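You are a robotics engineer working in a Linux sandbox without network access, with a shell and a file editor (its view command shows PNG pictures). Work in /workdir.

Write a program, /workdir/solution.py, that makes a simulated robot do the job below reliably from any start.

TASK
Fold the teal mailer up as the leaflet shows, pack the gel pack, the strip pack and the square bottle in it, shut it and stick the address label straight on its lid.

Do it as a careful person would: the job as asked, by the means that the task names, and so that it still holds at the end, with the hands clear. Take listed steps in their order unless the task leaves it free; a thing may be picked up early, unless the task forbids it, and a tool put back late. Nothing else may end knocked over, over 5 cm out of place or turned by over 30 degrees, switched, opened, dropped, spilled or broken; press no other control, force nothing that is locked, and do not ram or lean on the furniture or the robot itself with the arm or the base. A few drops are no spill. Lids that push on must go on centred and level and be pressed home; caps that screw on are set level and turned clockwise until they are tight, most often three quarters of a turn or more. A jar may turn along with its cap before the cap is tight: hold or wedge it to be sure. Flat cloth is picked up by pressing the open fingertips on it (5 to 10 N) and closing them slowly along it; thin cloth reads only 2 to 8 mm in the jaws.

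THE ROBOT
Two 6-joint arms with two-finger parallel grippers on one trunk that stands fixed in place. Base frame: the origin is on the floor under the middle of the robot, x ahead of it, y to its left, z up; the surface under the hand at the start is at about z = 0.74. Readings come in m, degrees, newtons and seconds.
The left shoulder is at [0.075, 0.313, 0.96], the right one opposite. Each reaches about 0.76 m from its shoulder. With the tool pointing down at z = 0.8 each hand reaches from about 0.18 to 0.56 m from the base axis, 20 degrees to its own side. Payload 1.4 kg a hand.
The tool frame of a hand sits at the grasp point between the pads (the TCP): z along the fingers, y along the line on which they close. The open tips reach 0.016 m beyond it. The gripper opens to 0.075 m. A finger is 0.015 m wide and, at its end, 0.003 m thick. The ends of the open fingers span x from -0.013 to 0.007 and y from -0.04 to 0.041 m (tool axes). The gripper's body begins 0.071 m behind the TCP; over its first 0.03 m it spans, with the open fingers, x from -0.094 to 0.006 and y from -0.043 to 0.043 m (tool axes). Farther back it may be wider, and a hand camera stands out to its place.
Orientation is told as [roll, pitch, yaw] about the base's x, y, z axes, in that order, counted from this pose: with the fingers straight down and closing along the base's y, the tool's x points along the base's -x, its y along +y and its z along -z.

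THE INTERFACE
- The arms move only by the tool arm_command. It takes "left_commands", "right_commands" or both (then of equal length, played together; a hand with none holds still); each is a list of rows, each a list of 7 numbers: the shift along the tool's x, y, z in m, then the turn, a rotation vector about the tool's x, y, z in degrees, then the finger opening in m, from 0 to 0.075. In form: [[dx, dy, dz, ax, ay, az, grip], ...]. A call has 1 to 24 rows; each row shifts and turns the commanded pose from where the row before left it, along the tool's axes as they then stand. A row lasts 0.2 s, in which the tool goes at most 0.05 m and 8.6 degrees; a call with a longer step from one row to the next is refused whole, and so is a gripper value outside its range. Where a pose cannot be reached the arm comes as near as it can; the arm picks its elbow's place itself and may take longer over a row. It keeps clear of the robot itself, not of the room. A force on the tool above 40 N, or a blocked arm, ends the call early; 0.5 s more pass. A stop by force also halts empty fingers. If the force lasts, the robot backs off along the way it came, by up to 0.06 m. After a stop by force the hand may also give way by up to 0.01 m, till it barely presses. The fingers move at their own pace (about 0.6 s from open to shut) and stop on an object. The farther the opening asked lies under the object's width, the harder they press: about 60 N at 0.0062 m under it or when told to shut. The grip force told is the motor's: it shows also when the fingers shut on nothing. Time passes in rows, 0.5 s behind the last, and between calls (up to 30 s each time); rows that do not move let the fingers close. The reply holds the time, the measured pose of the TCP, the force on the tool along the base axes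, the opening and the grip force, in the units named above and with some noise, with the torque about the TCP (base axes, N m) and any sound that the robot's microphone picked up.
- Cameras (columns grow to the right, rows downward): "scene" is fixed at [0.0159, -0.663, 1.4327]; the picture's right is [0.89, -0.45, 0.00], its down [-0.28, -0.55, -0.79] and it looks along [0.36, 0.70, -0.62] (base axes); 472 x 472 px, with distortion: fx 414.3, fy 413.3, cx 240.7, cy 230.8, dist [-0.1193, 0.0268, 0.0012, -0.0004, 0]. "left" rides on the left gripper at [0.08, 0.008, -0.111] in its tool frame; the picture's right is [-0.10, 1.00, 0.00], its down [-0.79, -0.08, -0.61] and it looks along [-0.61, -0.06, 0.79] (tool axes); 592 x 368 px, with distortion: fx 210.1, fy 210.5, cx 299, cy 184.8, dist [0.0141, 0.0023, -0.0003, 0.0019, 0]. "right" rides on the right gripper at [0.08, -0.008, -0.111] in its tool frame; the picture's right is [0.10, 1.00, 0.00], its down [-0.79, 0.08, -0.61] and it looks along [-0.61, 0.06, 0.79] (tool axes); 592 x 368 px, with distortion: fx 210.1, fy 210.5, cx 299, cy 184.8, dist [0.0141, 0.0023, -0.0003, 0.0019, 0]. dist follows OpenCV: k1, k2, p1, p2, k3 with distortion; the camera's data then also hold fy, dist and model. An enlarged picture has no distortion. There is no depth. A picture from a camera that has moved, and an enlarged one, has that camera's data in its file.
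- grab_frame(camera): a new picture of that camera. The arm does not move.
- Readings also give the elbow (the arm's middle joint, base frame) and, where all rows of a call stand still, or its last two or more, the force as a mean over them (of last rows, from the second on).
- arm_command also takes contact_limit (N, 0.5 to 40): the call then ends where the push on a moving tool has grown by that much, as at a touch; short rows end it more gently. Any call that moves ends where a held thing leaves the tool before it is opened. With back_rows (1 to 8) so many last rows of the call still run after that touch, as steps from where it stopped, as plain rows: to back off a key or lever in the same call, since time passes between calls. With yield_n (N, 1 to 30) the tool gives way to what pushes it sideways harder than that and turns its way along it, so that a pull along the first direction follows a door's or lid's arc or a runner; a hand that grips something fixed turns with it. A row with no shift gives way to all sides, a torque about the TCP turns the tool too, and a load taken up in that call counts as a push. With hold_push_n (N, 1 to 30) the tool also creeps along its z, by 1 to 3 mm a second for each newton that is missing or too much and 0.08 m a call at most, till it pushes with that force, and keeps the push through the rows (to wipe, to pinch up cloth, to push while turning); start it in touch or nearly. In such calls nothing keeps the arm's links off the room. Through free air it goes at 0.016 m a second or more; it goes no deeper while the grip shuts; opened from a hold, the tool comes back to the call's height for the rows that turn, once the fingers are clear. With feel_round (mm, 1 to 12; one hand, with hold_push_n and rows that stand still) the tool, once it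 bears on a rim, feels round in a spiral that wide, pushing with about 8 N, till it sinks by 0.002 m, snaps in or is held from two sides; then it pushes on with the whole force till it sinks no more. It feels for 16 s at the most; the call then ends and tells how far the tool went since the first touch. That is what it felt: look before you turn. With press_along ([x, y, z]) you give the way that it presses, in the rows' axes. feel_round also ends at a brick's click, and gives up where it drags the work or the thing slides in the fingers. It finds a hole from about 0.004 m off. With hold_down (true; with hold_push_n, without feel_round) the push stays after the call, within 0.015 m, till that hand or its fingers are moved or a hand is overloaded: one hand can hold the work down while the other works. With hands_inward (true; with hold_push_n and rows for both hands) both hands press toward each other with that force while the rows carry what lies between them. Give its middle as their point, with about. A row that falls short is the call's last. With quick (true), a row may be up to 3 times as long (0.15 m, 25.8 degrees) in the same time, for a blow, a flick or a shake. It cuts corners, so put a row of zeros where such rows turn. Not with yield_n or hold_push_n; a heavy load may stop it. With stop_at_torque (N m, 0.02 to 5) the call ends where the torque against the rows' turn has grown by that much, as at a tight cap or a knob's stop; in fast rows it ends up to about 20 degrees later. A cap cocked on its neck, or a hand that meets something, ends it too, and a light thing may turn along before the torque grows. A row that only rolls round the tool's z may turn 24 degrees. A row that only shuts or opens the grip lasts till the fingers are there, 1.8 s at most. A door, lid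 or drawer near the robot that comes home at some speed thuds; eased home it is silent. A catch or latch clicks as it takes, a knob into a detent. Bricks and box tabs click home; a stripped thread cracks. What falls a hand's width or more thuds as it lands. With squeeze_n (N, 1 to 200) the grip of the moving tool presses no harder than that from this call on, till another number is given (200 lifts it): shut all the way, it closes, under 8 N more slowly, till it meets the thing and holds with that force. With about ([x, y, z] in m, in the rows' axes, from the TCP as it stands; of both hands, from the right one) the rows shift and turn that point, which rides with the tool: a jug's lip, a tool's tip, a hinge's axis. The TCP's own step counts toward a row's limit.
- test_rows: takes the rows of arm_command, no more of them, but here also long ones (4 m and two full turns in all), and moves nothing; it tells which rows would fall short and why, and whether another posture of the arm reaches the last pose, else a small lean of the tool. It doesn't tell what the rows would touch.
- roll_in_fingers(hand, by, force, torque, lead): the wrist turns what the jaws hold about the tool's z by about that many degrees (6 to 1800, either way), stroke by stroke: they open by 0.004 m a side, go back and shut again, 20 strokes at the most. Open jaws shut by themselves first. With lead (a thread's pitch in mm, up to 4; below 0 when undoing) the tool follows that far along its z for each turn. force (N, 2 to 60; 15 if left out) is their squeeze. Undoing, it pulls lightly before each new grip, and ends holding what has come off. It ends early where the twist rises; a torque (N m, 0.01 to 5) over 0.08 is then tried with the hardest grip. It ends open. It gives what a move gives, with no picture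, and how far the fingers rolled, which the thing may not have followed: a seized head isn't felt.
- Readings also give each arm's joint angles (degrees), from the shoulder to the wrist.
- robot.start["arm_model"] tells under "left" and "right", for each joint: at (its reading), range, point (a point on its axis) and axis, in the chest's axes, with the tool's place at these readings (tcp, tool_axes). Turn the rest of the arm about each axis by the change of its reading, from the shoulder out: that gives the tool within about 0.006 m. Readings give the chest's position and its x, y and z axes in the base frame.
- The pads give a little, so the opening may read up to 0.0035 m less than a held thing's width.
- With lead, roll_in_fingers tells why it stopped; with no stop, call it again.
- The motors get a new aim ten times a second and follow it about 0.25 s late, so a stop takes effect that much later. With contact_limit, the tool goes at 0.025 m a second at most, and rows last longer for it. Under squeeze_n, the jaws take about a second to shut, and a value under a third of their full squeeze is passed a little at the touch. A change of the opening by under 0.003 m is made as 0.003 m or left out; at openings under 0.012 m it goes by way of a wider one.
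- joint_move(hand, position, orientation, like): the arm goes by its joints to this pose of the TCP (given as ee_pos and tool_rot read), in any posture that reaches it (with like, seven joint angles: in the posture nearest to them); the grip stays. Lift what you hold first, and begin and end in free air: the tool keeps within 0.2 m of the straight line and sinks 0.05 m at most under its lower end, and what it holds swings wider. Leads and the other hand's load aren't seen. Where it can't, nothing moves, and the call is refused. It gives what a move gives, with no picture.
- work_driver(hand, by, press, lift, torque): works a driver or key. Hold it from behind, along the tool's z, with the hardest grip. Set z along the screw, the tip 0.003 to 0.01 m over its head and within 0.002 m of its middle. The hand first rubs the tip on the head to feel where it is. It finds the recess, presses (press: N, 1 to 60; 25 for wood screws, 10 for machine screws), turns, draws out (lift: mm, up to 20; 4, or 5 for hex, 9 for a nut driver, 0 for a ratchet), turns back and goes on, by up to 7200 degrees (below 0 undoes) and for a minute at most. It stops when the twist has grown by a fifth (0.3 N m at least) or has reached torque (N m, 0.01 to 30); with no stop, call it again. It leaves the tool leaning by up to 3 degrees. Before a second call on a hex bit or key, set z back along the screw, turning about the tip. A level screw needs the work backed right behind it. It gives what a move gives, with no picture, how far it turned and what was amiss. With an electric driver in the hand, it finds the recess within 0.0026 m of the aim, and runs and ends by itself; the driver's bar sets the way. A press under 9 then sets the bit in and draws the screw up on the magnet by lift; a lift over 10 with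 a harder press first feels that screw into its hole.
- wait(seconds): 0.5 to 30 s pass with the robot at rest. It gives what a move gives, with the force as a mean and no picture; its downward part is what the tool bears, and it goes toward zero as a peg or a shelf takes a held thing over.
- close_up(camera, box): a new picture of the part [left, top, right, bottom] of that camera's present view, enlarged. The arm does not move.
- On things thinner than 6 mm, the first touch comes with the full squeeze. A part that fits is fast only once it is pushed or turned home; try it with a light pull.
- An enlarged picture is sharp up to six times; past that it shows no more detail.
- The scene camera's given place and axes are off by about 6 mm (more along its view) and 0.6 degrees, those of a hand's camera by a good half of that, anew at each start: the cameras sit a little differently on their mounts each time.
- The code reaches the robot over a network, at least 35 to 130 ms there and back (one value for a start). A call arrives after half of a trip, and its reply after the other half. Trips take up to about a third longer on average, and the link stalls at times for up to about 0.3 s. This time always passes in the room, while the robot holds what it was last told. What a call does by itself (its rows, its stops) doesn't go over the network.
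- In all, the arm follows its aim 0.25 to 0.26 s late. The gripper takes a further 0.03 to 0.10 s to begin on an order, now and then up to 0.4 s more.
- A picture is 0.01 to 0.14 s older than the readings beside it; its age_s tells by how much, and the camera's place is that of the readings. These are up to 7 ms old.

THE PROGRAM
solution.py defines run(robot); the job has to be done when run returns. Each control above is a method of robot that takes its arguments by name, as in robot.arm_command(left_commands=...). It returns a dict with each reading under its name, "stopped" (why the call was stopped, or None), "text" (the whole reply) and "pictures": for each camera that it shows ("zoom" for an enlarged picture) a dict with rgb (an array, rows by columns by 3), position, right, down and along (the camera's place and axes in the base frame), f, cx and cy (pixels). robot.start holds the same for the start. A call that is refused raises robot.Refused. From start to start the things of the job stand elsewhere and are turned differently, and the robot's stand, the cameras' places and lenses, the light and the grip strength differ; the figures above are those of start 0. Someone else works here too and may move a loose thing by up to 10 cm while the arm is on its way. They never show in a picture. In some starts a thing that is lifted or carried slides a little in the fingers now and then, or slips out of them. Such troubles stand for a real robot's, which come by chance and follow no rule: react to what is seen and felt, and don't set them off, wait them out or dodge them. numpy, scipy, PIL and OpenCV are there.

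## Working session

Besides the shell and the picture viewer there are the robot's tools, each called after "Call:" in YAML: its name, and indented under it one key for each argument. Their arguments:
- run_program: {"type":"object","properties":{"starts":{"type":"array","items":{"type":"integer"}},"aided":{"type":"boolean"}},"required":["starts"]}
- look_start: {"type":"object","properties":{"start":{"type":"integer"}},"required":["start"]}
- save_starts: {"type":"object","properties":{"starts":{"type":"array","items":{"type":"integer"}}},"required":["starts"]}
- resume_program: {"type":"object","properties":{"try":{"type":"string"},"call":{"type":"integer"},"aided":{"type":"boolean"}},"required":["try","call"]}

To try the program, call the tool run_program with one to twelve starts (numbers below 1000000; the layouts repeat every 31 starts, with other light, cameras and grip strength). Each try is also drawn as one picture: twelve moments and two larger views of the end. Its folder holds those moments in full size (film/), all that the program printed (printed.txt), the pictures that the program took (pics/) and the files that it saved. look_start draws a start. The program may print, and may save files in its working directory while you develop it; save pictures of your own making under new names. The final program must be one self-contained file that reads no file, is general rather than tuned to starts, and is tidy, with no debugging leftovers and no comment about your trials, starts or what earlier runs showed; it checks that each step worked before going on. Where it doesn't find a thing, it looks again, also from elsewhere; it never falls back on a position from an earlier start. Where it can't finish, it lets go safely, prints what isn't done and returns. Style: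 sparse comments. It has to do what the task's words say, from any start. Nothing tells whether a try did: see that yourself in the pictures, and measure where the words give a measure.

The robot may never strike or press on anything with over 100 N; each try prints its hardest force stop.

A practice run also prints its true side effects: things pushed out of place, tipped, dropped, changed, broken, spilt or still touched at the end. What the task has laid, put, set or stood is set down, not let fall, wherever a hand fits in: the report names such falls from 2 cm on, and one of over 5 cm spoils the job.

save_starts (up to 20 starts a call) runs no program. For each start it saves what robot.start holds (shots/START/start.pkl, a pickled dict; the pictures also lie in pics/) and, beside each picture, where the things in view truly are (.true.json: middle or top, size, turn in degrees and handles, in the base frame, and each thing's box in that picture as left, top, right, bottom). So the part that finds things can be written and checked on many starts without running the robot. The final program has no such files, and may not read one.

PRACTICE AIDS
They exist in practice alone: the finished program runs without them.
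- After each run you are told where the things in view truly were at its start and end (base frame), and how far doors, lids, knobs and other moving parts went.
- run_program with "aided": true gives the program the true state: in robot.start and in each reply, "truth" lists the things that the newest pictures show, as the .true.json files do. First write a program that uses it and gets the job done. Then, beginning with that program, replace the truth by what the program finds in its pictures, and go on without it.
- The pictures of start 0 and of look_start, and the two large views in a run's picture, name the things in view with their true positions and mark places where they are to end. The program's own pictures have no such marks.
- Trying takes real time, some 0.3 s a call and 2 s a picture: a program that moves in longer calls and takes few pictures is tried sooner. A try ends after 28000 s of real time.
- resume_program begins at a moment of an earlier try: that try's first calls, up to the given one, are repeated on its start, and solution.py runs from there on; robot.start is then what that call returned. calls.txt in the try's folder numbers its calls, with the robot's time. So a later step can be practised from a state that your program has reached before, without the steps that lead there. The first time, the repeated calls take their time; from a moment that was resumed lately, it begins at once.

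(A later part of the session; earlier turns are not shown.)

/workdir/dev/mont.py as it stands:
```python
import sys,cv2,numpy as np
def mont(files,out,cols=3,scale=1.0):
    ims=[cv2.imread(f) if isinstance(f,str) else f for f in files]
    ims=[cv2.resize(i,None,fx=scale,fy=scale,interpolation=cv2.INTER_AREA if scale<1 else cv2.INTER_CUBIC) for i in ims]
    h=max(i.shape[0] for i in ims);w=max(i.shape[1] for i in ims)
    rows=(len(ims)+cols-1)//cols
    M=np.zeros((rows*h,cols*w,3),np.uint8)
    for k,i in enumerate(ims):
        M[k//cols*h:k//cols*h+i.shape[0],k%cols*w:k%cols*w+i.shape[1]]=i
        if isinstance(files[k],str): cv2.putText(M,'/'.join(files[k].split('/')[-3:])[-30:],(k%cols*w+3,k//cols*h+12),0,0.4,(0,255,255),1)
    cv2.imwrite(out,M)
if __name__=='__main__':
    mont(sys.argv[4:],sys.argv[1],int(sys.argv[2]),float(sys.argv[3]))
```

View /workdir/pics/m.png

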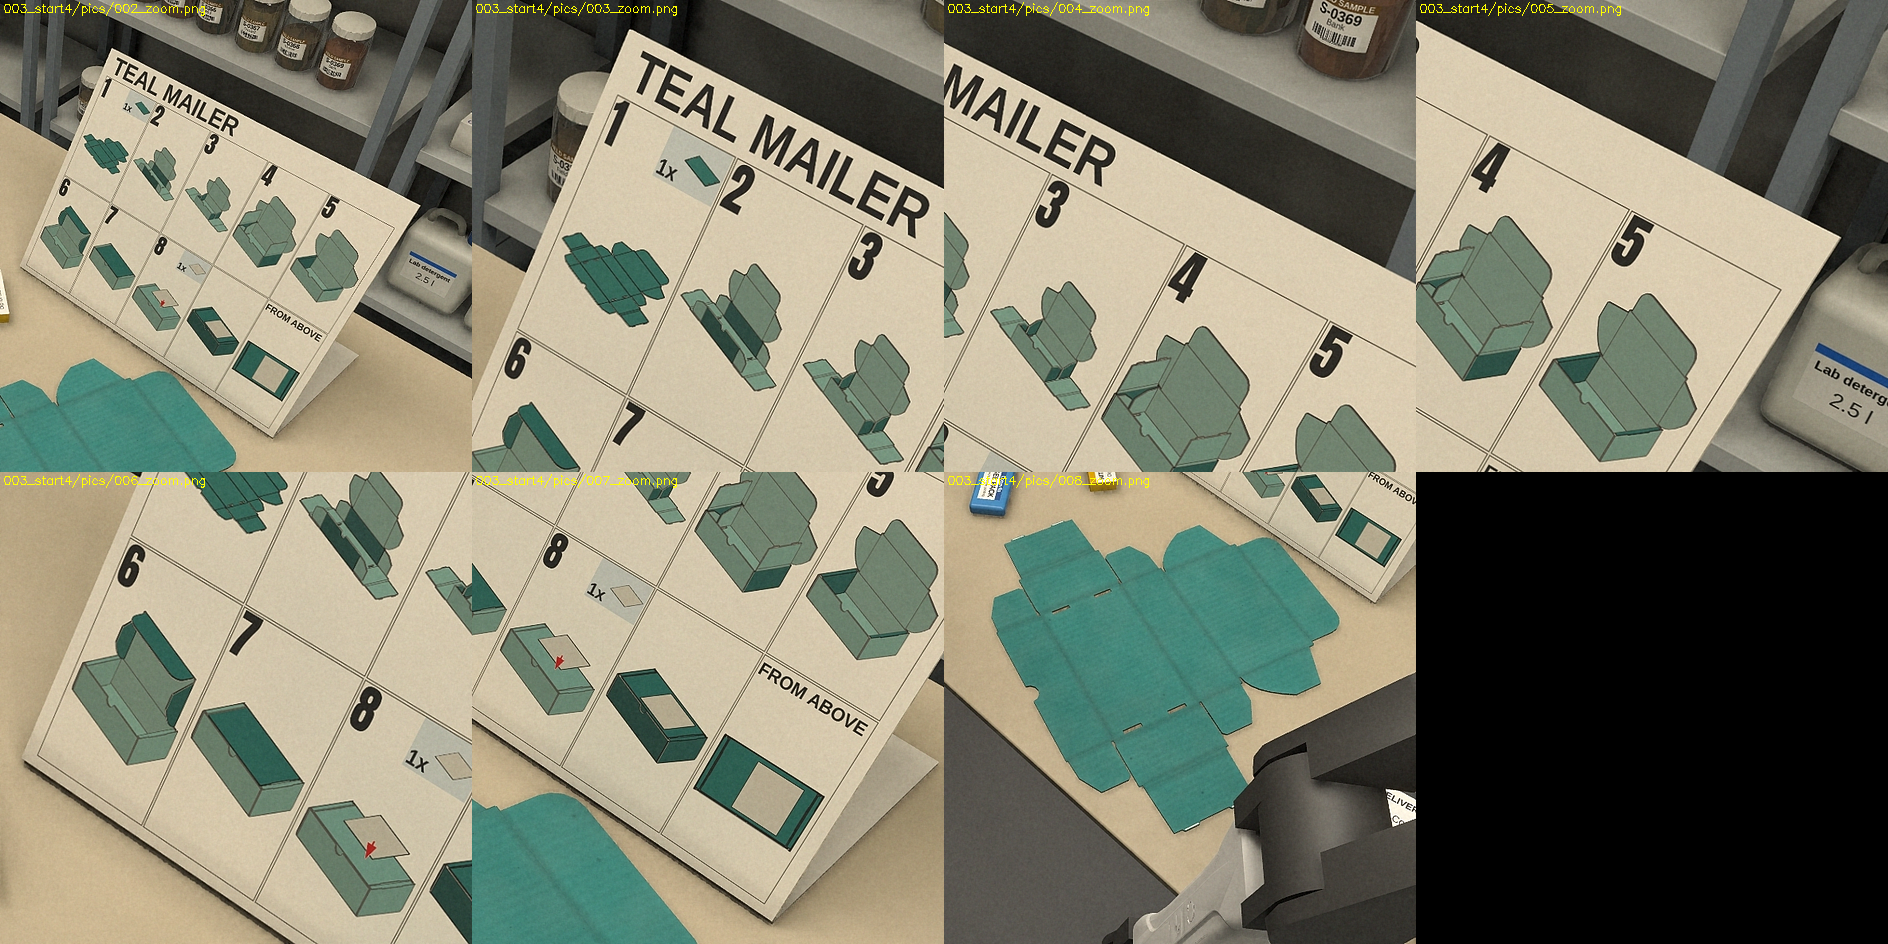

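View /workdir/runs/003_start4/film.png

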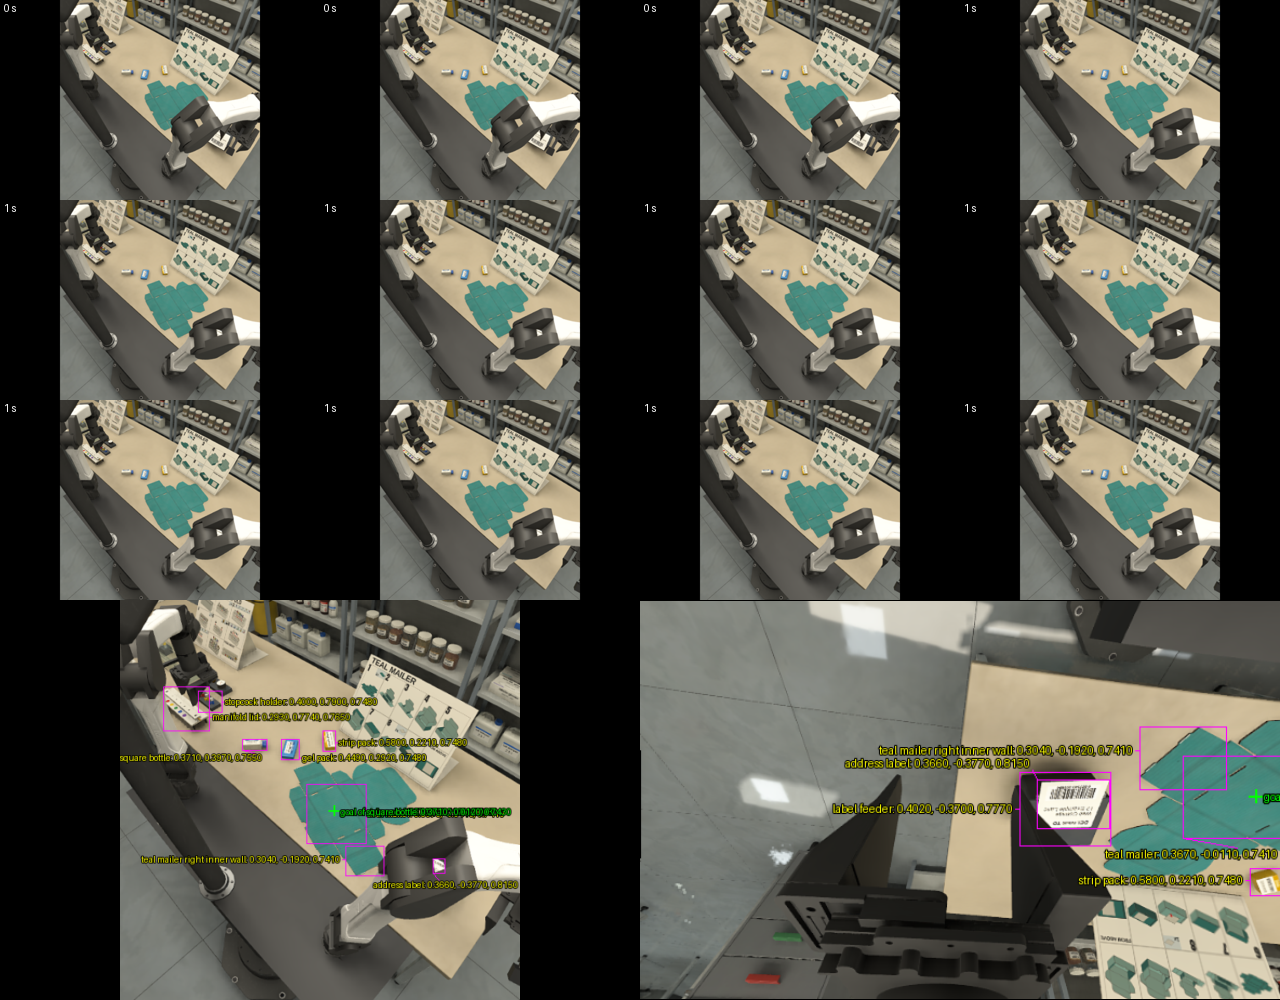

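```bash
cd /workdir; pip list 2>/dev/null | head -50; which gcc g++ cc clang; free -g; cat > dev/geom.py <<'E'
import json,pickle,numpy as np,collections
A=collections.defaultdict(lambda:collections.defaultdict(list))
names=set()
for s in range(31):
    T={}
    for c in ['scene','right','left']:
        d=json.load(open(f'shots/{s}/pics/000_{c}.true.json'))
        for k,v in d.items():
            if isinstance(v,list):
                for x in v: T[x['name']]=x
    names|=set(T)
    m=T['teal mailer'];a=np.radians(m['yaw']);R=np.array([[np.cos(a),-np.sin(a),0],[np.sin(a),np.cos(a),0],[0,0,1]])
    for n,x in T.items():
        if 'moves' in x:
            for k in('centre','pivot'): A[n][k].append(R.T@(np.array(x[k])-m['centre'])*1000)
            if 'handles' in x: A[n]['h'].append(R.T@(np.array(x['handles'][0])-m['centre'])*1000)
            A[n]['axis'].append(R.T@np.array(x['axis']));A[n]['now'].append(x['now']);A[n]['so'].append(x['shut_open'])
for n in sorted(A):
    print(n,len(A[n]['now']),{k:np.round(np.mean(v,0),1).tolist() for k,v in A[n].items()},np.max(np.abs(A[n]['now'])))
print(names)
E
python3 dev/geom.py
```

```text
               total        used        free      shared  buff/cache   available
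Mem:               3           0           3           0           0           3
Swap:              0           0           0
teal mailer back wall 17 {'centre': [-0.1, 83.1, 0.0], 'pivot': [-0.1, 54.1, 0.0], 'axis': [1.0, 0.0, 0.0], 'now': -0.0, 'so': [90.0, 0.0]} 0.1
teal mailer front wall 26 {'centre': [0.2, -82.6, 0.0], 'pivot': [0.2, -54.0, 0.0], 'axis': [-1.0, -0.0, 0.0], 'now': 0.0, 'so': [90.0, 0.0]} 0.0
teal mailer left back ear 6 {'centre': [-118.7, 81.3, 0.2], 'pivot': [-94.9, 83.6, 0.2], 'h': [-136.9, 77.2, 0.2], 'axis': [-0.0, 1.0, 0.0], 'now': 0.0, 'so': [90.0, 0.0]} 0.0
teal mailer left front ear 26 {'centre': [-118.5, -81.9, 0.0], 'pivot': [-94.8, -83.9, 0.0], 'h': [-136.7, -77.9, 0.0], 'axis': [-0.0, 1.0, 0.0], 'now': 0.0, 'so': [90.0, 0.0]} 0.0
teal mailer left inner wall 14 {'centre': [-191.6, -0.5, 0.0], 'pivot': [-163.1, -0.2, 0.1], 'h': [-212.3, -0.2, 0.0], 'axis': [-0.0, 1.0, 0.0], 'now': 0.0, 'so': [90.0, 0.0]} 0.0
teal mailer left lid wing 2 {'centre': [-108.6, 165.0, 0.0], 'pivot': [-86.9, 162.6, 0.0], 'h': [-128.1, 175.3, 0.0], 'axis': [-0.0, 1.0, 0.0], 'now': 0.0, 'so': [90.0, 0.0]} 0.0
teal mailer left outer wall 22 {'centre': [-127.5, -0.1, 0.0], 'pivot': [-98.3, -0.0, 0.0], 'axis': [-0.0, 1.0, 0.0], 'now': -0.0, 'so': [90.0, 0.0]} 0.1
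teal mailer left wall top 16 {'centre': [-159.8, -0.2, 0.1], 'pivot': [-156.4, -0.2, 0.1], 'axis': [-0.0, 1.0, 0.0], 'now': 0.0, 'so': [90.0, 0.0]} 0.0
teal mailer lid 6 {'centre': [-0.1, 164.4, 0.0], 'pivot': [-0.2, 111.9, 0.2], 'axis': [1.0, 0.0, 0.0], 'now': 0.0, 'so': [90.0, 0.0]} 0.0
teal mailer right back ear 22 {'centre': [118.7, 81.7, 0.0], 'pivot': [94.7, 83.9, 0.0], 'h': [136.8, 77.8, 0.0], 'axis': [0.0, -1.0, 0.0], 'now': 0.0, 'so': [90.0, 0.0]} 0.0
teal mailer right front ear 30 {'centre': [118.8, -81.5, 0.1], 'pivot': [95.0, -83.6, 0.1], 'h': [137.1, -77.6, 0.1], 'axis': [0.0, -1.0, 0.0], 'now': 0.0, 'so': [90.0, 0.0]} 0.0
teal mailer right inner wall 28 {'centre': [191.7, 0.2, 0.1], 'pivot': [163.0, 0.2, 0.1], 'h': [212.4, 0.2, 0.1], 'axis': [0.0, -1.0, 0.0], 'now': 0.0, 'so': [90.0, 0.0]} 0.0
teal mailer right lid wing 11 {'centre': [108.5, 164.9, 0.0], 'pivot': [87.2, 162.8, 0.0], 'h': [128.3, 175.9, 0.0], 'axis': [-0.0, -1.0, 0.0], 'now': 0.0, 'so': [90.0, 0.0]} 0.0
teal mailer right outer wall 29 {'centre': [127.4, 0.1, 0.1], 'pivot': [98.3, 0.1, 0.0], 'axis': [0.0, -1.0, 0.0], 'now': 0.0, 'so': [90.0, 0.0]} 0.0
teal mailer right wall top 28 {'centre': [159.8, 0.2, 0.1], 'pivot': [156.3, 0.2, 0.1], 'axis': [0.0, -1.0, 0.0], 'now': 0.0, 'so': [90.0, 0.0]} 0.0
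teal mailer tuck flap 1 {'centre': [0.6, 242.0, -1.0], 'pivot': [0.4, 216.0, 0.0], 'h': [0.4, 259.5, -1.0], 'axis': [1.0, -0.0, 0.0], 'now': 0.0, 'so': [90.0, 0.0]} 0.0
{'teal mailer left front ear', 'teal mailer right outer wall', 'teal mailer right wall top', 'manifold lid', 'teal mailer left back ear', 'teal mailer right back ear', 'teal mailer left inner wall', 'label feeder', 'stopcock holder', 'teal mailer left outer wall', 'teal mailer right inner wall', 'teal mailer lid', 'gel pack', 'teal mailer back wall', 'teal mailer left lid wing', 'address label', 'teal mailer inside', 'teal mailer right front ear', 'teal mailer', 'teal mailer right lid wing', 'teal mailer front wall', 'square bottle', 'teal mailer left wall top', 'teal mailer tuck flap', 'strip pack'}which: no gcc in (/usr/local/sbin:/usr/local/bin:/usr/sbin:/usr/bin:/sbin:/bin)
which: no g++ in (/usr/local/sbin:/usr/local/bin:/usr/sbin:/usr/bin:/sbin:/bin)
which: no cc in (/usr/local/sbin:/usr/local/bin:/usr/sbin:/usr/bin:/sbin:/bin)
which: no clang in (/usr/local/sbin:/usr/local/bin:/usr/sbin:/usr/bin:/sbin:/bin)
```

```bash
cd /workdir; python3 -c "
import importlib
for m in ['matplotlib','numba','skimage','sklearn','shapely']:
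    try: importlib.import_module(m);print(m,'ok')
    except Exception as e: print(m,'no')
"
cat > dev/rect.py <<'E'
import json,cv2,numpy as np
def load(p):
    c=json.load(open(p+'.json'));c['rgb']=cv2.imread(p+'.png')[:,:,::-1].copy();return c
def proj(c,P):
    P=np.asarray(P,float);d=P-np.array(c['position'])
    z=d@np.array(c['along']);x=d@np.array(c['right'])/z;y=d@np.array(c['down'])/z
    k1,k2,p1,p2,k3=c.get('dist',[0]*5);r2=x*x+y*y;g=1+k1*r2+k2*r2*r2
    xd=x*g+2*p1*x*y+p2*(r2+2*x*x);yd=y*g+p1*(r2+2*y*y)+2*p2*x*y
    return np.stack([c['f']*xd+c['cx'],c.get('fy',c['f'])*yd+c['cy']],-1)
if __name__=='__main__':
    c=load('runs/003_start4/pics/008_zoom')
    a=np.radians(-109);X,Y=np.meshgrid(np.arange(-240,240,.4),np.arange(290,-130,-.4))
    P=np.stack([.367+(X*np.cos(a)-Y*np.sin(a))/1e3,-.011+(X*np.sin(a)+Y*np.cos(a))/1e3,0*X+.743],-1)
    u=proj(c,P).astype(np.float32)
    im=cv2.remap(c['rgb'][:,:,::-1],u[...,0],u[...,1],cv2.INTER_CUBIC)
    cv2.imwrite('pics/r.png',im)
E
python3 dev/rect.py
```

```text
matplotlib no
numba no
skimage no
sklearn no
shapely no
```

View /workdir/pics/r.png

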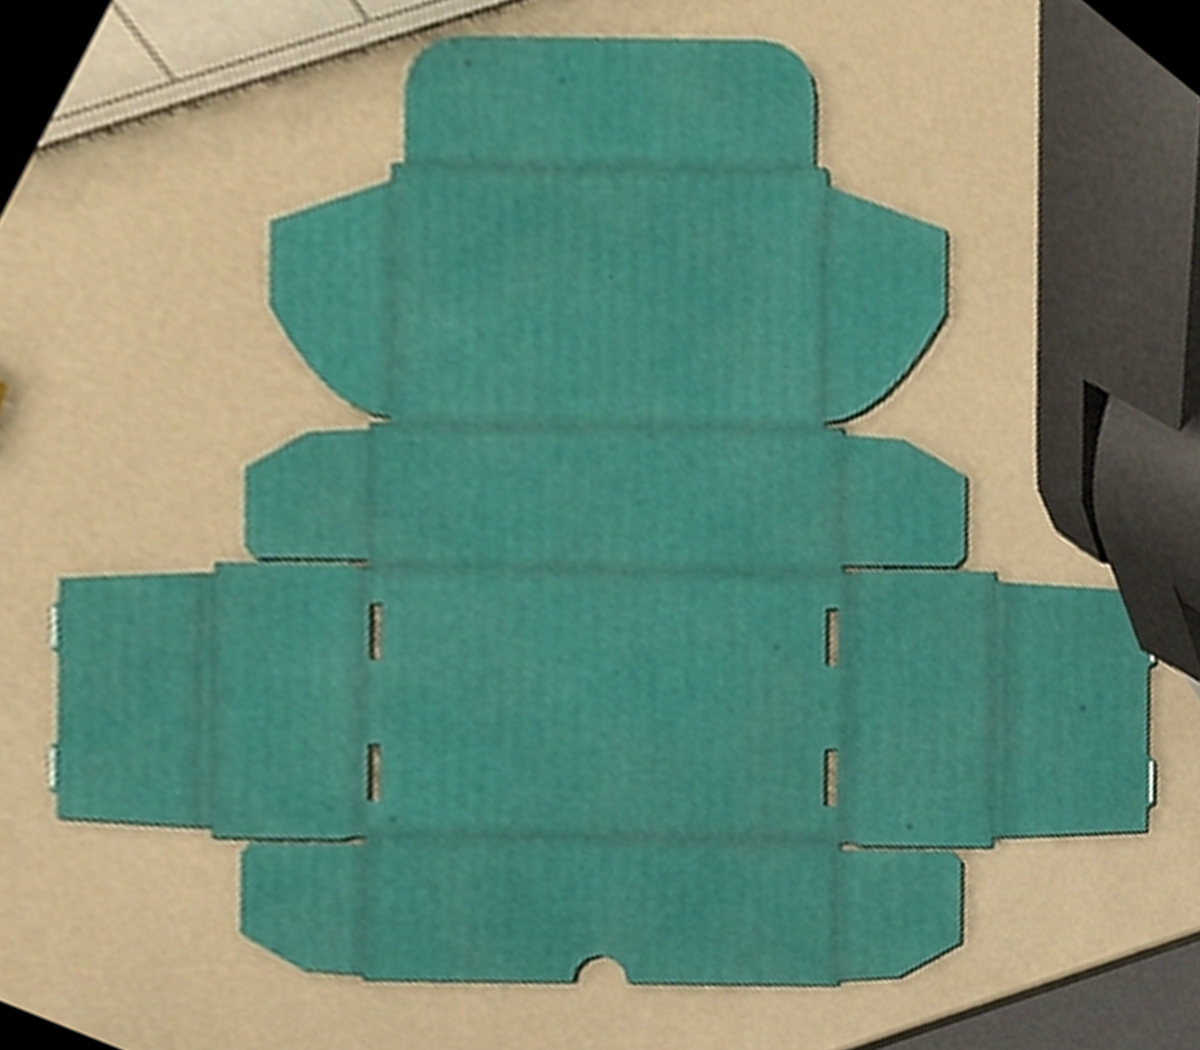

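```bash
cd /workdir; cat > solution.py <<'E'
import numpy as np, time, os
def proj(c,P):
    P=np.asarray(P,float);d=P-np.array(c['position'])
    z=d@np.array(c['along']);x=d@np.array(c['right'])/z;y=d@np.array(c['down'])/z
    k1,k2,p1,p2,k3=c.get('dist',[0]*5);r2=x*x+y*y;g=1+k1*r2+k2*r2*r2
    xd=x*g+2*p1*x*y+p2*(r2+2*x*x);yd=y*g+p1*(r2+2*y*y)+2*p2*x*y
    return np.stack([c['f']*xd+c['cx'],c.get('fy',c['f'])*yd+c['cy']],-1)
def run(robot):
    t0=time.time()
    def show(n,r,h='right'):
        print(n,round(time.time()-t0,1),r['clock'],r[h+'_ee_pos'],r[h+'_tool_rot'],r[h+'_force'],r[h+'_grip_width'],r[h+'_joint angles'],r['stopped'],list(r.get('pictures',{})))
    sc=robot.start['pictures']['scene']
    r=robot.joint_move(hand='right',position=[0.36,-0.1,0.85],orientation=[0,0,0]);show('jm',r)
    print(r['text'])
    r=robot.arm_command(right_commands=[[0,0,0,0,0,0,0.075]]);show('zero',r)
    print(r['text'])
    r=robot.arm_command(right_commands=[[0,0,0,0,0,0,0.075]]);show('zero',r)
    for i in range(4):
        r=robot.arm_command(right_commands=[[0,0,0.002,0,0,0,0.075]]);show('dz2',r)
    for i in range(5):
        r=robot.arm_command(right_commands=[[0,0,-0.002,0,0,0,0.075]]);show('dz-2',r)
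    for i in range(4):
        r=robot.arm_command(right_commands=[[0,0.002,0,0,0,0,0.075]]);show('dy2',r)
    for i in range(5):
        r=robot.arm_command(right_commands=[[0,-0.002,0,0,0,0,0.075]]);show('dy-2',r)
    r=robot.joint_move(hand='left',position=[0.40,0.06,0.84],orientation=[-45,0,-90]) if False else None
    r=robot.joint_move(hand='left',position=[0.40,0.05,0.88],orientation=[0,-50,-90]);show('jm',r,'left')
    r=robot.grab_frame(camera='left')
    u=proj(r['pictures']['left'],[0.39,-0.1,0.9])
    robot.close_up(camera='left',box=[int(u[0]-130),int(u[1]-80),int(u[0]+130),int(u[1]+80)])
    robot.close_up(camera='right',box=[200,120,400,244])
    r=robot.arm_command(right_commands=[[0,0,0,0,0,0,0.0]]);show('close',r)
    robot.close_up(camera='left',box=[int(u[0]-130),int(u[1]-80),int(u[0]+130),int(u[1]+80)])
    robot.close_up(camera='right',box=[200,120,400,244])
    robot.grab_frame(camera='right')
    r=robot.joint_move(hand='right',position=[0.39,-0.1,0.85],orientation=[0,0,90]);show('jm',r)
    robot.close_up(camera='left',box=[int(u[0]-130),int(u[1]-80),int(u[0]+130),int(u[1]+80)])
    r=robot.arm_command(right_commands=[[0,0,0,0,0,0,0.075]]);show('open',r)
    robot.close_up(camera='left',box=[int(u[0]-130),int(u[1]-80),int(u[0]+130),int(u[1]+80)])
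    print(robot.test_rows(right_commands=[[0,0.5,0,0,0,0,0.075]]))
    show('wait',robot.wait(seconds=10))
E
```

```text
(no output)
```

Call:
run_program:
  starts: [4]
  aided: true

```text
start 4: the program ran to its end; ended at 33 s after 35 calls; force stops 0; side effects: none; picture: runs/004_start4/film.png
truly, at the start (base frame, m): teal mailer middle [0.367, -0.011, 0.741], turned -109.0 degrees; gel pack middle [0.449, 0.292, 0.748], turned -144.0 degrees; teal mailer inside top [0.371, -0.012, 0.743], turned -109.0 degrees; strip pack middle [0.58, 0.221, 0.748], turned 51.0 degrees; square bottle middle [0.371, 0.397, 0.755], turned -44.0 degrees; address label middle [0.366, -0.377, 0.815], turned -80.0 degrees; label feeder middle [0.402, -0.37, 0.777], turned -80.0 degrees; teal mailer right inner wall middle [0.304, -0.192, 0.741], turned to 0.0 degrees (shut 90.0, open 0.0); teal mailer right wall top middle [0.314, -0.162, 0.741], turned to 0.0 degrees (shut 90.0, open 0.0); manifold lid middle [0.293, 0.774, 0.765], turned -90.0 degrees; teal mailer right outer wall middle [0.325, -0.131, 0.741], turned to -0.0 degrees (shut 90.0, open 0.0); teal mailer right back ear middle [0.405, -0.15, 0.741], turned to 0.0 degrees (shut 90.0, open 0.0); teal mailer right lid wing middle [0.487, -0.168, 0.741], turned to 0.0 degrees (shut 90.0, open 0.0); teal mailer right front ear middle [0.251, -0.096, 0.741], turned to -0.0 degrees (shut 90.0, open 0.0); stopcock holder middle [0.4, 0.79, 0.748], turned -90.0 degrees
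truly, at the end (base frame, m): teal mailer middle [0.367, -0.011, 0.741], turned -109.0 degrees; gel pack middle [0.449, 0.292, 0.748], turned -144.0 degrees; teal mailer inside top [0.371, -0.012, 0.743], turned -109.0 degrees; strip pack middle [0.58, 0.221, 0.748], turned 51.0 degrees; square bottle middle [0.371, 0.397, 0.755], turned -44.0 degrees; address label middle [0.366, -0.377, 0.815], turned -80.0 degrees; teal mailer right back ear middle [0.405, -0.15, 0.741], turned to 0.0 degrees (shut 90.0, open 0.0); teal mailer right outer wall middle [0.325, -0.131, 0.741], turned to -0.0 degrees (shut 90.0, open 0.0); teal mailer back wall middle [0.445, -0.038, 0.741], turned to -0.0 degrees (shut 90.0, open 0.0); teal mailer right wall top middle [0.314, -0.162, 0.741], turned to 0.0 degrees (shut 90.0, open 0.0); teal mailer left outer wall middle [0.409, 0.109, 0.741], turned to -0.0 degrees (shut 90.0, open 0.0); teal mailer right lid wing middle [0.487, -0.168, 0.741], turned to 0.0 degrees (shut 90.0, open 0.0); teal mailer right inner wall middle [0.304, -0.192, 0.741], turned to 0.0 degrees (shut 90.0, open 0.0); teal mailer left back ear middle [0.483, 0.074, 0.741], turned to 0.0 degrees (shut 90.0, open 0.0); teal mailer lid middle [0.522, -0.065, 0.741], turned to -0.0 degrees (shut 90.0, open 0.0); teal mailer left wall top middle [0.42, 0.14, 0.741], turned to 0.0 degrees (shut 90.0, open 0.0)
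truly, parts that move: teal mailer right inner wall turns from 90 (shut) to 0 (open) degrees: 0 at the start, 0 to 0 on the way, 0 at the end; teal mailer right wall top turns from 90 (shut) to 0 (open) degrees: 0 at the start, 0 to 0 on the way, 0 at the end; teal mailer right outer wall turns from 90 (shut) to 0 (open) degrees: -0 at the start, -0 to -0 on the way, -0 at the end; teal mailer right back ear turns from 90 (shut) to 0 (open) degrees: 0 at the start, 0 to 0 on the way, 0 at the end; teal mailer right lid wing turns from 90 (shut) to 0 (open) degrees: 0 at the start, 0 to 0 on the way, 0 at the end; teal mailer right front ear turns from 90 (shut) to 0 (open) degrees: -0 at the start, -0 to -0 on the way, -0 at the end; teal mailer back wall turns from 90 (shut) to 0 (open) degrees: -0 at the start, -0 to -0 on the way, -0 at the end; teal mailer front wall turns from 90 (shut) to 0 (open) degrees: 0 at the start, 0 to 0 on the way, 0 at the end
top_z': [0.74, 0.757]}, {'name': 'square bottle', 'centre': [0.371, 0.397, 0.755], 'size': [0.085, 0.03, 0.03], 'yaw': -44.0, 'tilt': 0, 'foot_top_z': [0.74, 0.77]}, {'name': 'address label', 'centre': [0.366, -0.377, 0.815], 'size': [0.092, 0.092, 0.0], 'yaw': -80.0, 'tilt': 0, 'foot_top_z': [0.814, 0.816]}, {'name': 'teal mailer right back ear', 'centre': [0.405, -0.15, 0.741], 'handles': [[0.395, -0.166, 0.741]], 'moves': 'turns', 'axis': [-0.94, 0.33, 0.0], 'pivot': [0.415, -0.128, 0.741], 'now': 0.0, 'shut_open': [90.0, 0.0]}, {'name': 'teal mailer right outer wall', 'centre': [0.325, -0.131, 0.741], 'moves': 'turns', 'axis': [-0.94, 0.33, 0.0], 'pivot': [0.334, -0.104, 0.741], 'now': -0.0, 'shut_open': [90.0, 0.0]}, {'name': 'teal mailer back wall', 'centre': [0.445, -0.038, 0.741], 'moves': 'turns', 'axis':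 [-0.33, -0.94, 0.0], 'pivot': [0.418, -0.029, 0.741], 'now': -0.0, 'shut_open': [90.0, 0.0]}, {'name': 'teal mailer right wall top', 'centre': [0.314, -0.162, 0.741], 'moves': 'turns', 'axis': [-0.94, 0.33, 0.0], 'pivot': [0.315, -0.158, 0.741], 'now': 0.0, 'shut_open': [90.0, 0.0]}, {'name': 'teal mailer right lid wing', 'centre': [0.487, -0.168, 0.741], 'handles': [[0.491, -0.19, 0.741]], 'moves': 'turns', 'axis': [-0.94, 0.33, 0.0], 'pivot': [0.492, -0.147, 0.741], 'now': 0.0, 'shut_open': [90.0, 0.0]}, {'name': 'teal mailer left outer wall', 'centre': [0.409, 0.109, 0.741], 'moves': 'turns', 'axis': [0.94, -0.33, 0.0], 'pivot': [0.399, 0.082, 0.741], 'now': -0.0, 'shut_open': [90.0, 0.0]}, {'name': 'teal mailer right inner wall', 'centre': [0.304, -0.192, 0.741], 'handles': [[0.297, -0.211, 0.741]], 'moves': 'turns', 'axis': [-0.94, 0.33, 0.0], 'pivot': [0.313, -0.165, 0.741], 'now': 0.0, 'shut_open': [90.0, 0.0]}, {'name': 'teal mailer left back ear', 'centre': [0.483, 0.074, 0.741], 'handles': [[0.485, 0.093, 0.741]], 'moves': 'turns', 'axis': [0.94, -0.33, 0.0], 'pivot': [0.477, 0.051, 0.741], 'now': 0.0, 'shut_open': [90.0, 0.0]}, {'name': 'teal mailer lid', 'centre': [0.522, -0.065, 0.741], 'moves': 'turns', 'axis': [-0.33, -0.94, 0.0], 'pivot': [0.473, -0.048, 0.741], 'now': -0.0, 'shut_open': [90.0, 0.0]}, {'name': 'teal mailer left wall top', 'centre': [0.42, 0.14, 0.741], 'moves': 'turns', 'axis': [0.94, -0.33, 0.0], 'pivot': [0.419, 0.137, 0.741], 'now': 0.0, 'shut_open': [90.0, 0.0]}], 'pictures': {}}
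wait 23.7 32.5 [0.39, -0.101, 0.8515] [0.0, -0.2, 89.7] [-1.4, -1.5, -0.1] 0.075 [36.3, 35.1, 0.0, 88.2, 56.7, 89.9, -53.4] None []
```

```bash
cd /workdir; cut -c1-330 runs/004_start4/printed.txt | grep -v "^left_\|^chest"; python3 dev/mont.py pics/m.png 3 1 $(ls runs/004_start4/pics/*.png | grep -v 000_)
```

```text
jm 0.9 1.4 [0.3586, -0.0982, 0.8534] [0.5, -0.5, 0.6] [-3.3, -1.2, 0.2] 0.075 [30.5, 31.9, 0.0, 92.9, 54.6, 89.8, 29.9] None []
clock: 1.4
right_ee_pos: [0.3586, -0.0982, 0.8534]
right_tool_rot: [0.5, -0.5, 0.6]
right_force: [-3.3, -1.2, 0.2]
right_ft_torque: [0.02, 0.02, 0.03]
right_grip_width: 0.075
right_gripper_force: 0.1
right_joint angles: [30.5, 31.9, 0.0, 92.9, 54.6, 89.8, 29.9]
right_elbow: [0.1971, -0.219, 1.184]
zero 1.3 2.1 [0.3585, -0.0985, 0.8527] [0.5, -0.3, 0.5] [-1.9, -0.1, 0.0] 0.075 [30.4, 32.0, 0.0, 92.8, 54.6, 89.7, 29.9] None []
clock: 2.1
right_ee_pos: [0.3585, -0.0985, 0.8527]
right_tool_rot: [0.5, -0.3, 0.5]
right_force: [-1.9, -0.1, 0.0]
right_mean force: [-1.64, -0.6, -0.07]
right_ft_torque: [0.04, 0.02, 0.0]
right_grip_width: 0.075
right_gripper_force: 0.0
right_joint angles: [30.4, 32.0, 0.0, 92.8, 54.6, 89.7, 29.9]
right_elbow: [0.198, -0.2191, 1.184]
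right joints allow a turn about the tool's z of: [90.0, -150.0]
zero 1.8 2.9 [0.3585, -0.0985, 0.8527] [0.5, -0.3, 0.5] [-1.4, -0.3, -1.0] 0.075 [30.4, 32.0, 0.0, 92.8, 54.6, 89.7, 29.9] None []
dz2 2.3 3.6 [0.3586, -0.0984, 0.8523] [0.5, -0.3, 0.5] [-2.1, -0.5, -0.7] 0.075 [30.4, 32.1, 0.0, 92.8, 54.6, 89.7, 29.9] None []
dz2 2.8 4.4 [0.3592, -0.0982, 0.8504] [0.5, -0.4, 0.5] [0.2, 0.4, 0.7] 0.075 [30.4, 32.3, 0.0, 92.9, 54.2, 89.7, 29.9] None []
dz2 3.2 5.1 [0.3601, -0.0973, 0.8495] [0.6, -0.6, 0.5] [1.0, 0.2, 0.7] 0.075 [30.4, 32.4, 0.0, 92.9, 53.9, 89.7, 29.9] None []
dz2 3.9 5.9 [0.3609, -0.0971, 0.8472] [0.7, -0.6, 0.5] [-0.7, -0.4, 1.2] 0.075 [30.4, 32.7, 0.0, 93.0, 53.4, 89.7, 29.9] None []
dz-2 4.3 6.6 [0.3612, -0.0976, 0.8473] [0.7, -0.6, 0.4] [-0.7, -0.2, 0.3] 0.075 [30.3, 32.7, 0.0, 93.0, 53.4, 89.7, 29.9] None []
dz-2 4.8 7.4 [0.3602, -0.0982, 0.8476] [0.5, -0.4, 0.4] [-1.6, -0.4, 0.8] 0.075 [30.3, 32.7, 0.0, 93.0, 53.8, 89.7, 29.9] None []
dz-2 5.2 8.1 [0.3594, -0.0987, 0.8478] [0.4, -0.2, 0.4] [-0.3, 0.5, -0.3] 0.075 [30.3, 32.7, 0.0, 93.0, 54.0, 89.7, 29.9] None []
dz-2 5.7 8.9 [0.3585, -0.0991, 0.8488] [0.3, 0.1, 0.4] [0.0, -0.3, -0.1] 0.075 [30.3, 32.7, 0.0, 92.8, 54.4, 89.7, 29.9] None []
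dz-2 6.1 9.6 [0.3578, -0.0995, 0.8494] [0.1, 0.3, 0.4] [-0.3, -0.1, -0.7] 0.075 [30.3, 32.7, 0.0, 92.7, 54.8, 89.7, 29.9] None []
dy2 6.6 10.4 [0.3579, -0.0974, 0.8507] [0.2, 0.1, 0.5] [0.3, 0.0, 0.0] 0.075 [30.6, 32.6, 0.0, 92.4, 55.0, 89.7, 30.1] None []
dy2 7.2 11.1 [0.3594, -0.0964, 0.8518] [0.4, -0.1, 0.3] [-1.5, 0.2, -0.1] 0.075 [30.6, 32.7, 0.0, 92.0, 55.0, 89.7, 30.3] None []
dy2 7.6 11.9 [0.3599, -0.0954, 0.8526] [0.4, -0.2, 0.2] [-1.3, -1.5, -0.4] 0.075 [30.7, 32.7, 0.0, 91.8, 55.1, 89.7, 30.5] None []
dy2 8.1 12.6 [0.3599, -0.0935, 0.8534] [0.5, -0.3, 0.2] [-2.3, -1.1, 1.2] 0.075 [30.9, 32.7, 0.0, 91.5, 55.3, 89.7, 30.7] None []
dy-2 8.6 13.4 [0.3602, -0.0939, 0.8535] [0.5, -0.3, 0.1] [-1.4, -1.1, -0.1] 0.075 [30.8, 32.7, 0.0, 91.5, 55.3, 89.7, 30.7] None []
dy-2 9.0 14.1 [0.3608, -0.0949, 0.8535] [0.5, -0.3, 0.0] [-0.7, 0.3, 0.8] 0.075 [30.7, 32.7, 0.0, 91.5, 55.3, 89.7, 30.7] None []
dy-2 9.5 14.9 [0.3607, -0.0953, 0.8534] [0.5, -0.3, 0.0] [1.2, 0.7, 0.0] 0.075 [30.6, 32.7, 0.0, 91.6, 55.3, 89.7, 30.6] None []
dy-2 9.9 15.6 [0.3604, -0.0971, 0.8529] [0.4, -0.1, -0.1] [0.7, 1.3, 1.6] 0.075 [30.4, 32.7, 0.0, 91.8, 55.3, 89.7, 30.5] None []
dy-2 10.7 16.4 [0.3595, -0.0991, 0.8515] [0.2, 0.1, -0.1] [0.7, 1.5, 0.2] 0.075 [30.2, 32.7, 0.0, 92.1, 55.2, 89.8, 30.3] None []
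jm 11.6 17.9 [0.4025, 0.0497, 0.8855] [0.9, -50.2, -90.2] [2.2, -0.6, 0.9] 0.075 [23.9, 21.0, 0.0, 109.8, 22.6, 45.8, -54.9] None []
close 14.1 19.1 [0.3604, -0.1009, 0.8514] [0.1, 0.1, -0.1] [0.3, 0.1, -0.5] 0.0 [30.0, 32.7, 0.0, 92.2, 55.2, 89.9, 30.1] None []
jm 16.3 20.5 [0.39, -0.1022, 0.8518] [-0.1, -0.2, 89.6] [-0.5, -0.3, -0.4] 0.0 [36.1, 34.9, 0.0, 88.4, 56.5, 89.9, -53.4] None []
open 17.4 21.9 [0.3897, -0.1014, 0.8515] [0.0, -0.1, 89.7] [-1.8, -1.3, -0.6] 0.075 [36.3, 35.0, 0.0, 88.3, 56.7, 89.9, -53.4] None []
{'stopped': None, 'text': "right hand would fall short: row 1 (row 1: the arm would meet the robot's body; short by 0.319 m and 0.0 degrees; no clear posture reaches the last pose from here)", 'right hand would fall short': "row 1 (row 1: the arm would meet the robot's body; short by 0.319 m and 0.0 degrees; no clear posture rea
wait 23.7 32.5 [0.39, -0.101, 0.8515] [0.0, -0.2, 89.7] [-1.4, -1.5, -0.1] 0.075 [36.3, 35.1, 0.0, 88.2, 56.7, 89.9, -53.4] None []
```

View /workdir/pics/m.png

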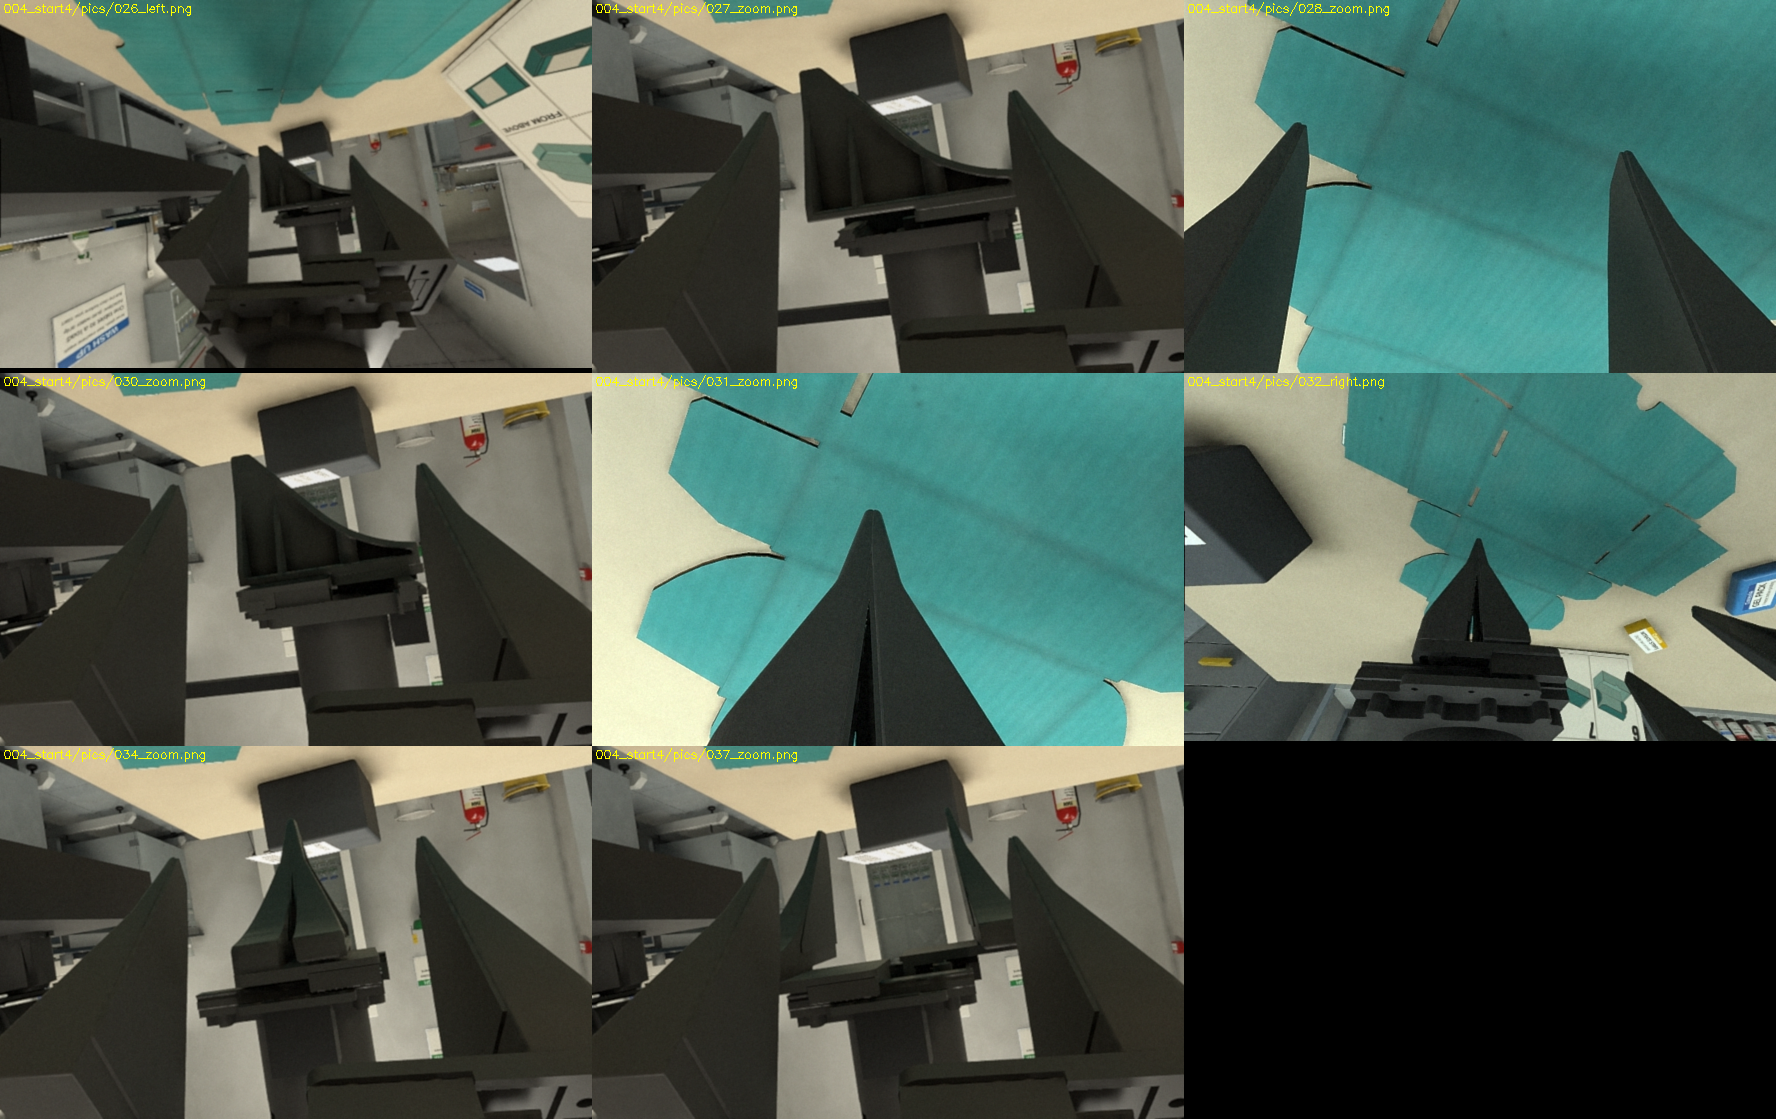

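```bash
cd /workdir; cat > solution.py <<'E'
import numpy as np, pickle
from scipy.spatial.transform import Rotation as Rot
R0=np.diag([-1.,1,-1])
def run(robot):
    rng=np.random.default_rng(1)
    log=[]
    def keep(tag,h,r):
        d={k:v for k,v in r.items() if k!='text'}
        log.append((tag,h,d))
    keep('start',None,robot.start)
    m=[t for t in robot.start['truth'] if t['name']=='teal mailer'][0]
    c=np.array(m['centre'])
    robot.joint_move(hand='left',position=[0.25,0.5,0.98],orientation=[0,0,0])
    for h,s in(('right',-1),('left',1)):
        n=0
        robot.arm_command(**{h+'_commands':[[0,0,0,0,0,0,0.0]]})
        while n<26:
            p=c+[rng.uniform(-.03,.12),rng.uniform(-.06,.16)*s,rng.uniform(.05,.16)]
            yaw=-s*rng.uniform(-50,130)
            R=Rot.from_euler('z',yaw,degrees=True)*Rot.from_rotvec([rng.uniform(-35,35),rng.uniform(-15,45),0],degrees=True)
            try:
                robot.joint_move(hand=h,position=list(p+[0,0,.05]),orientation=list(R.as_euler('xyz',degrees=True)))
            except robot.Refused as e:
                print(str(e)[:150]);continue
            d=(R.as_matrix()@R0).T@np.array([rng.uniform(-.02,.02),rng.uniform(-.02,.02),rng.uniform(-.04,.01)])
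            a=robot.arm_command(**{h+'_commands':[[0,0,0,0,0,0,0]]});keep('pre',h,a)
            r=robot.arm_command(**{h+'_commands':[list(d/2)+list(rng.uniform(-3,3,3))+[0]]*2+[[0]*7]*2})
            keep('pic',h,{**r,**robot.grab_frame(camera=h)});n+=1
        robot.joint_move(hand=h,position=[0.3,s*0.25,0.95],orientation=[0,0,0])
        for g in (0,0.03,0.075):
            r=robot.arm_command(**{h+'_commands':[[0,0,0,0,0,0,g]]*3})
            keep('tip',h,{**r,**robot.close_up(camera=h,box=[200,120,400,244])})
        robot.joint_move(hand=h,position=[0.25,s*0.5,0.98],orientation=[0,0,0])
    pickle.dump(log,open('log.pkl','wb'))
E
```

```text
(no output)
```

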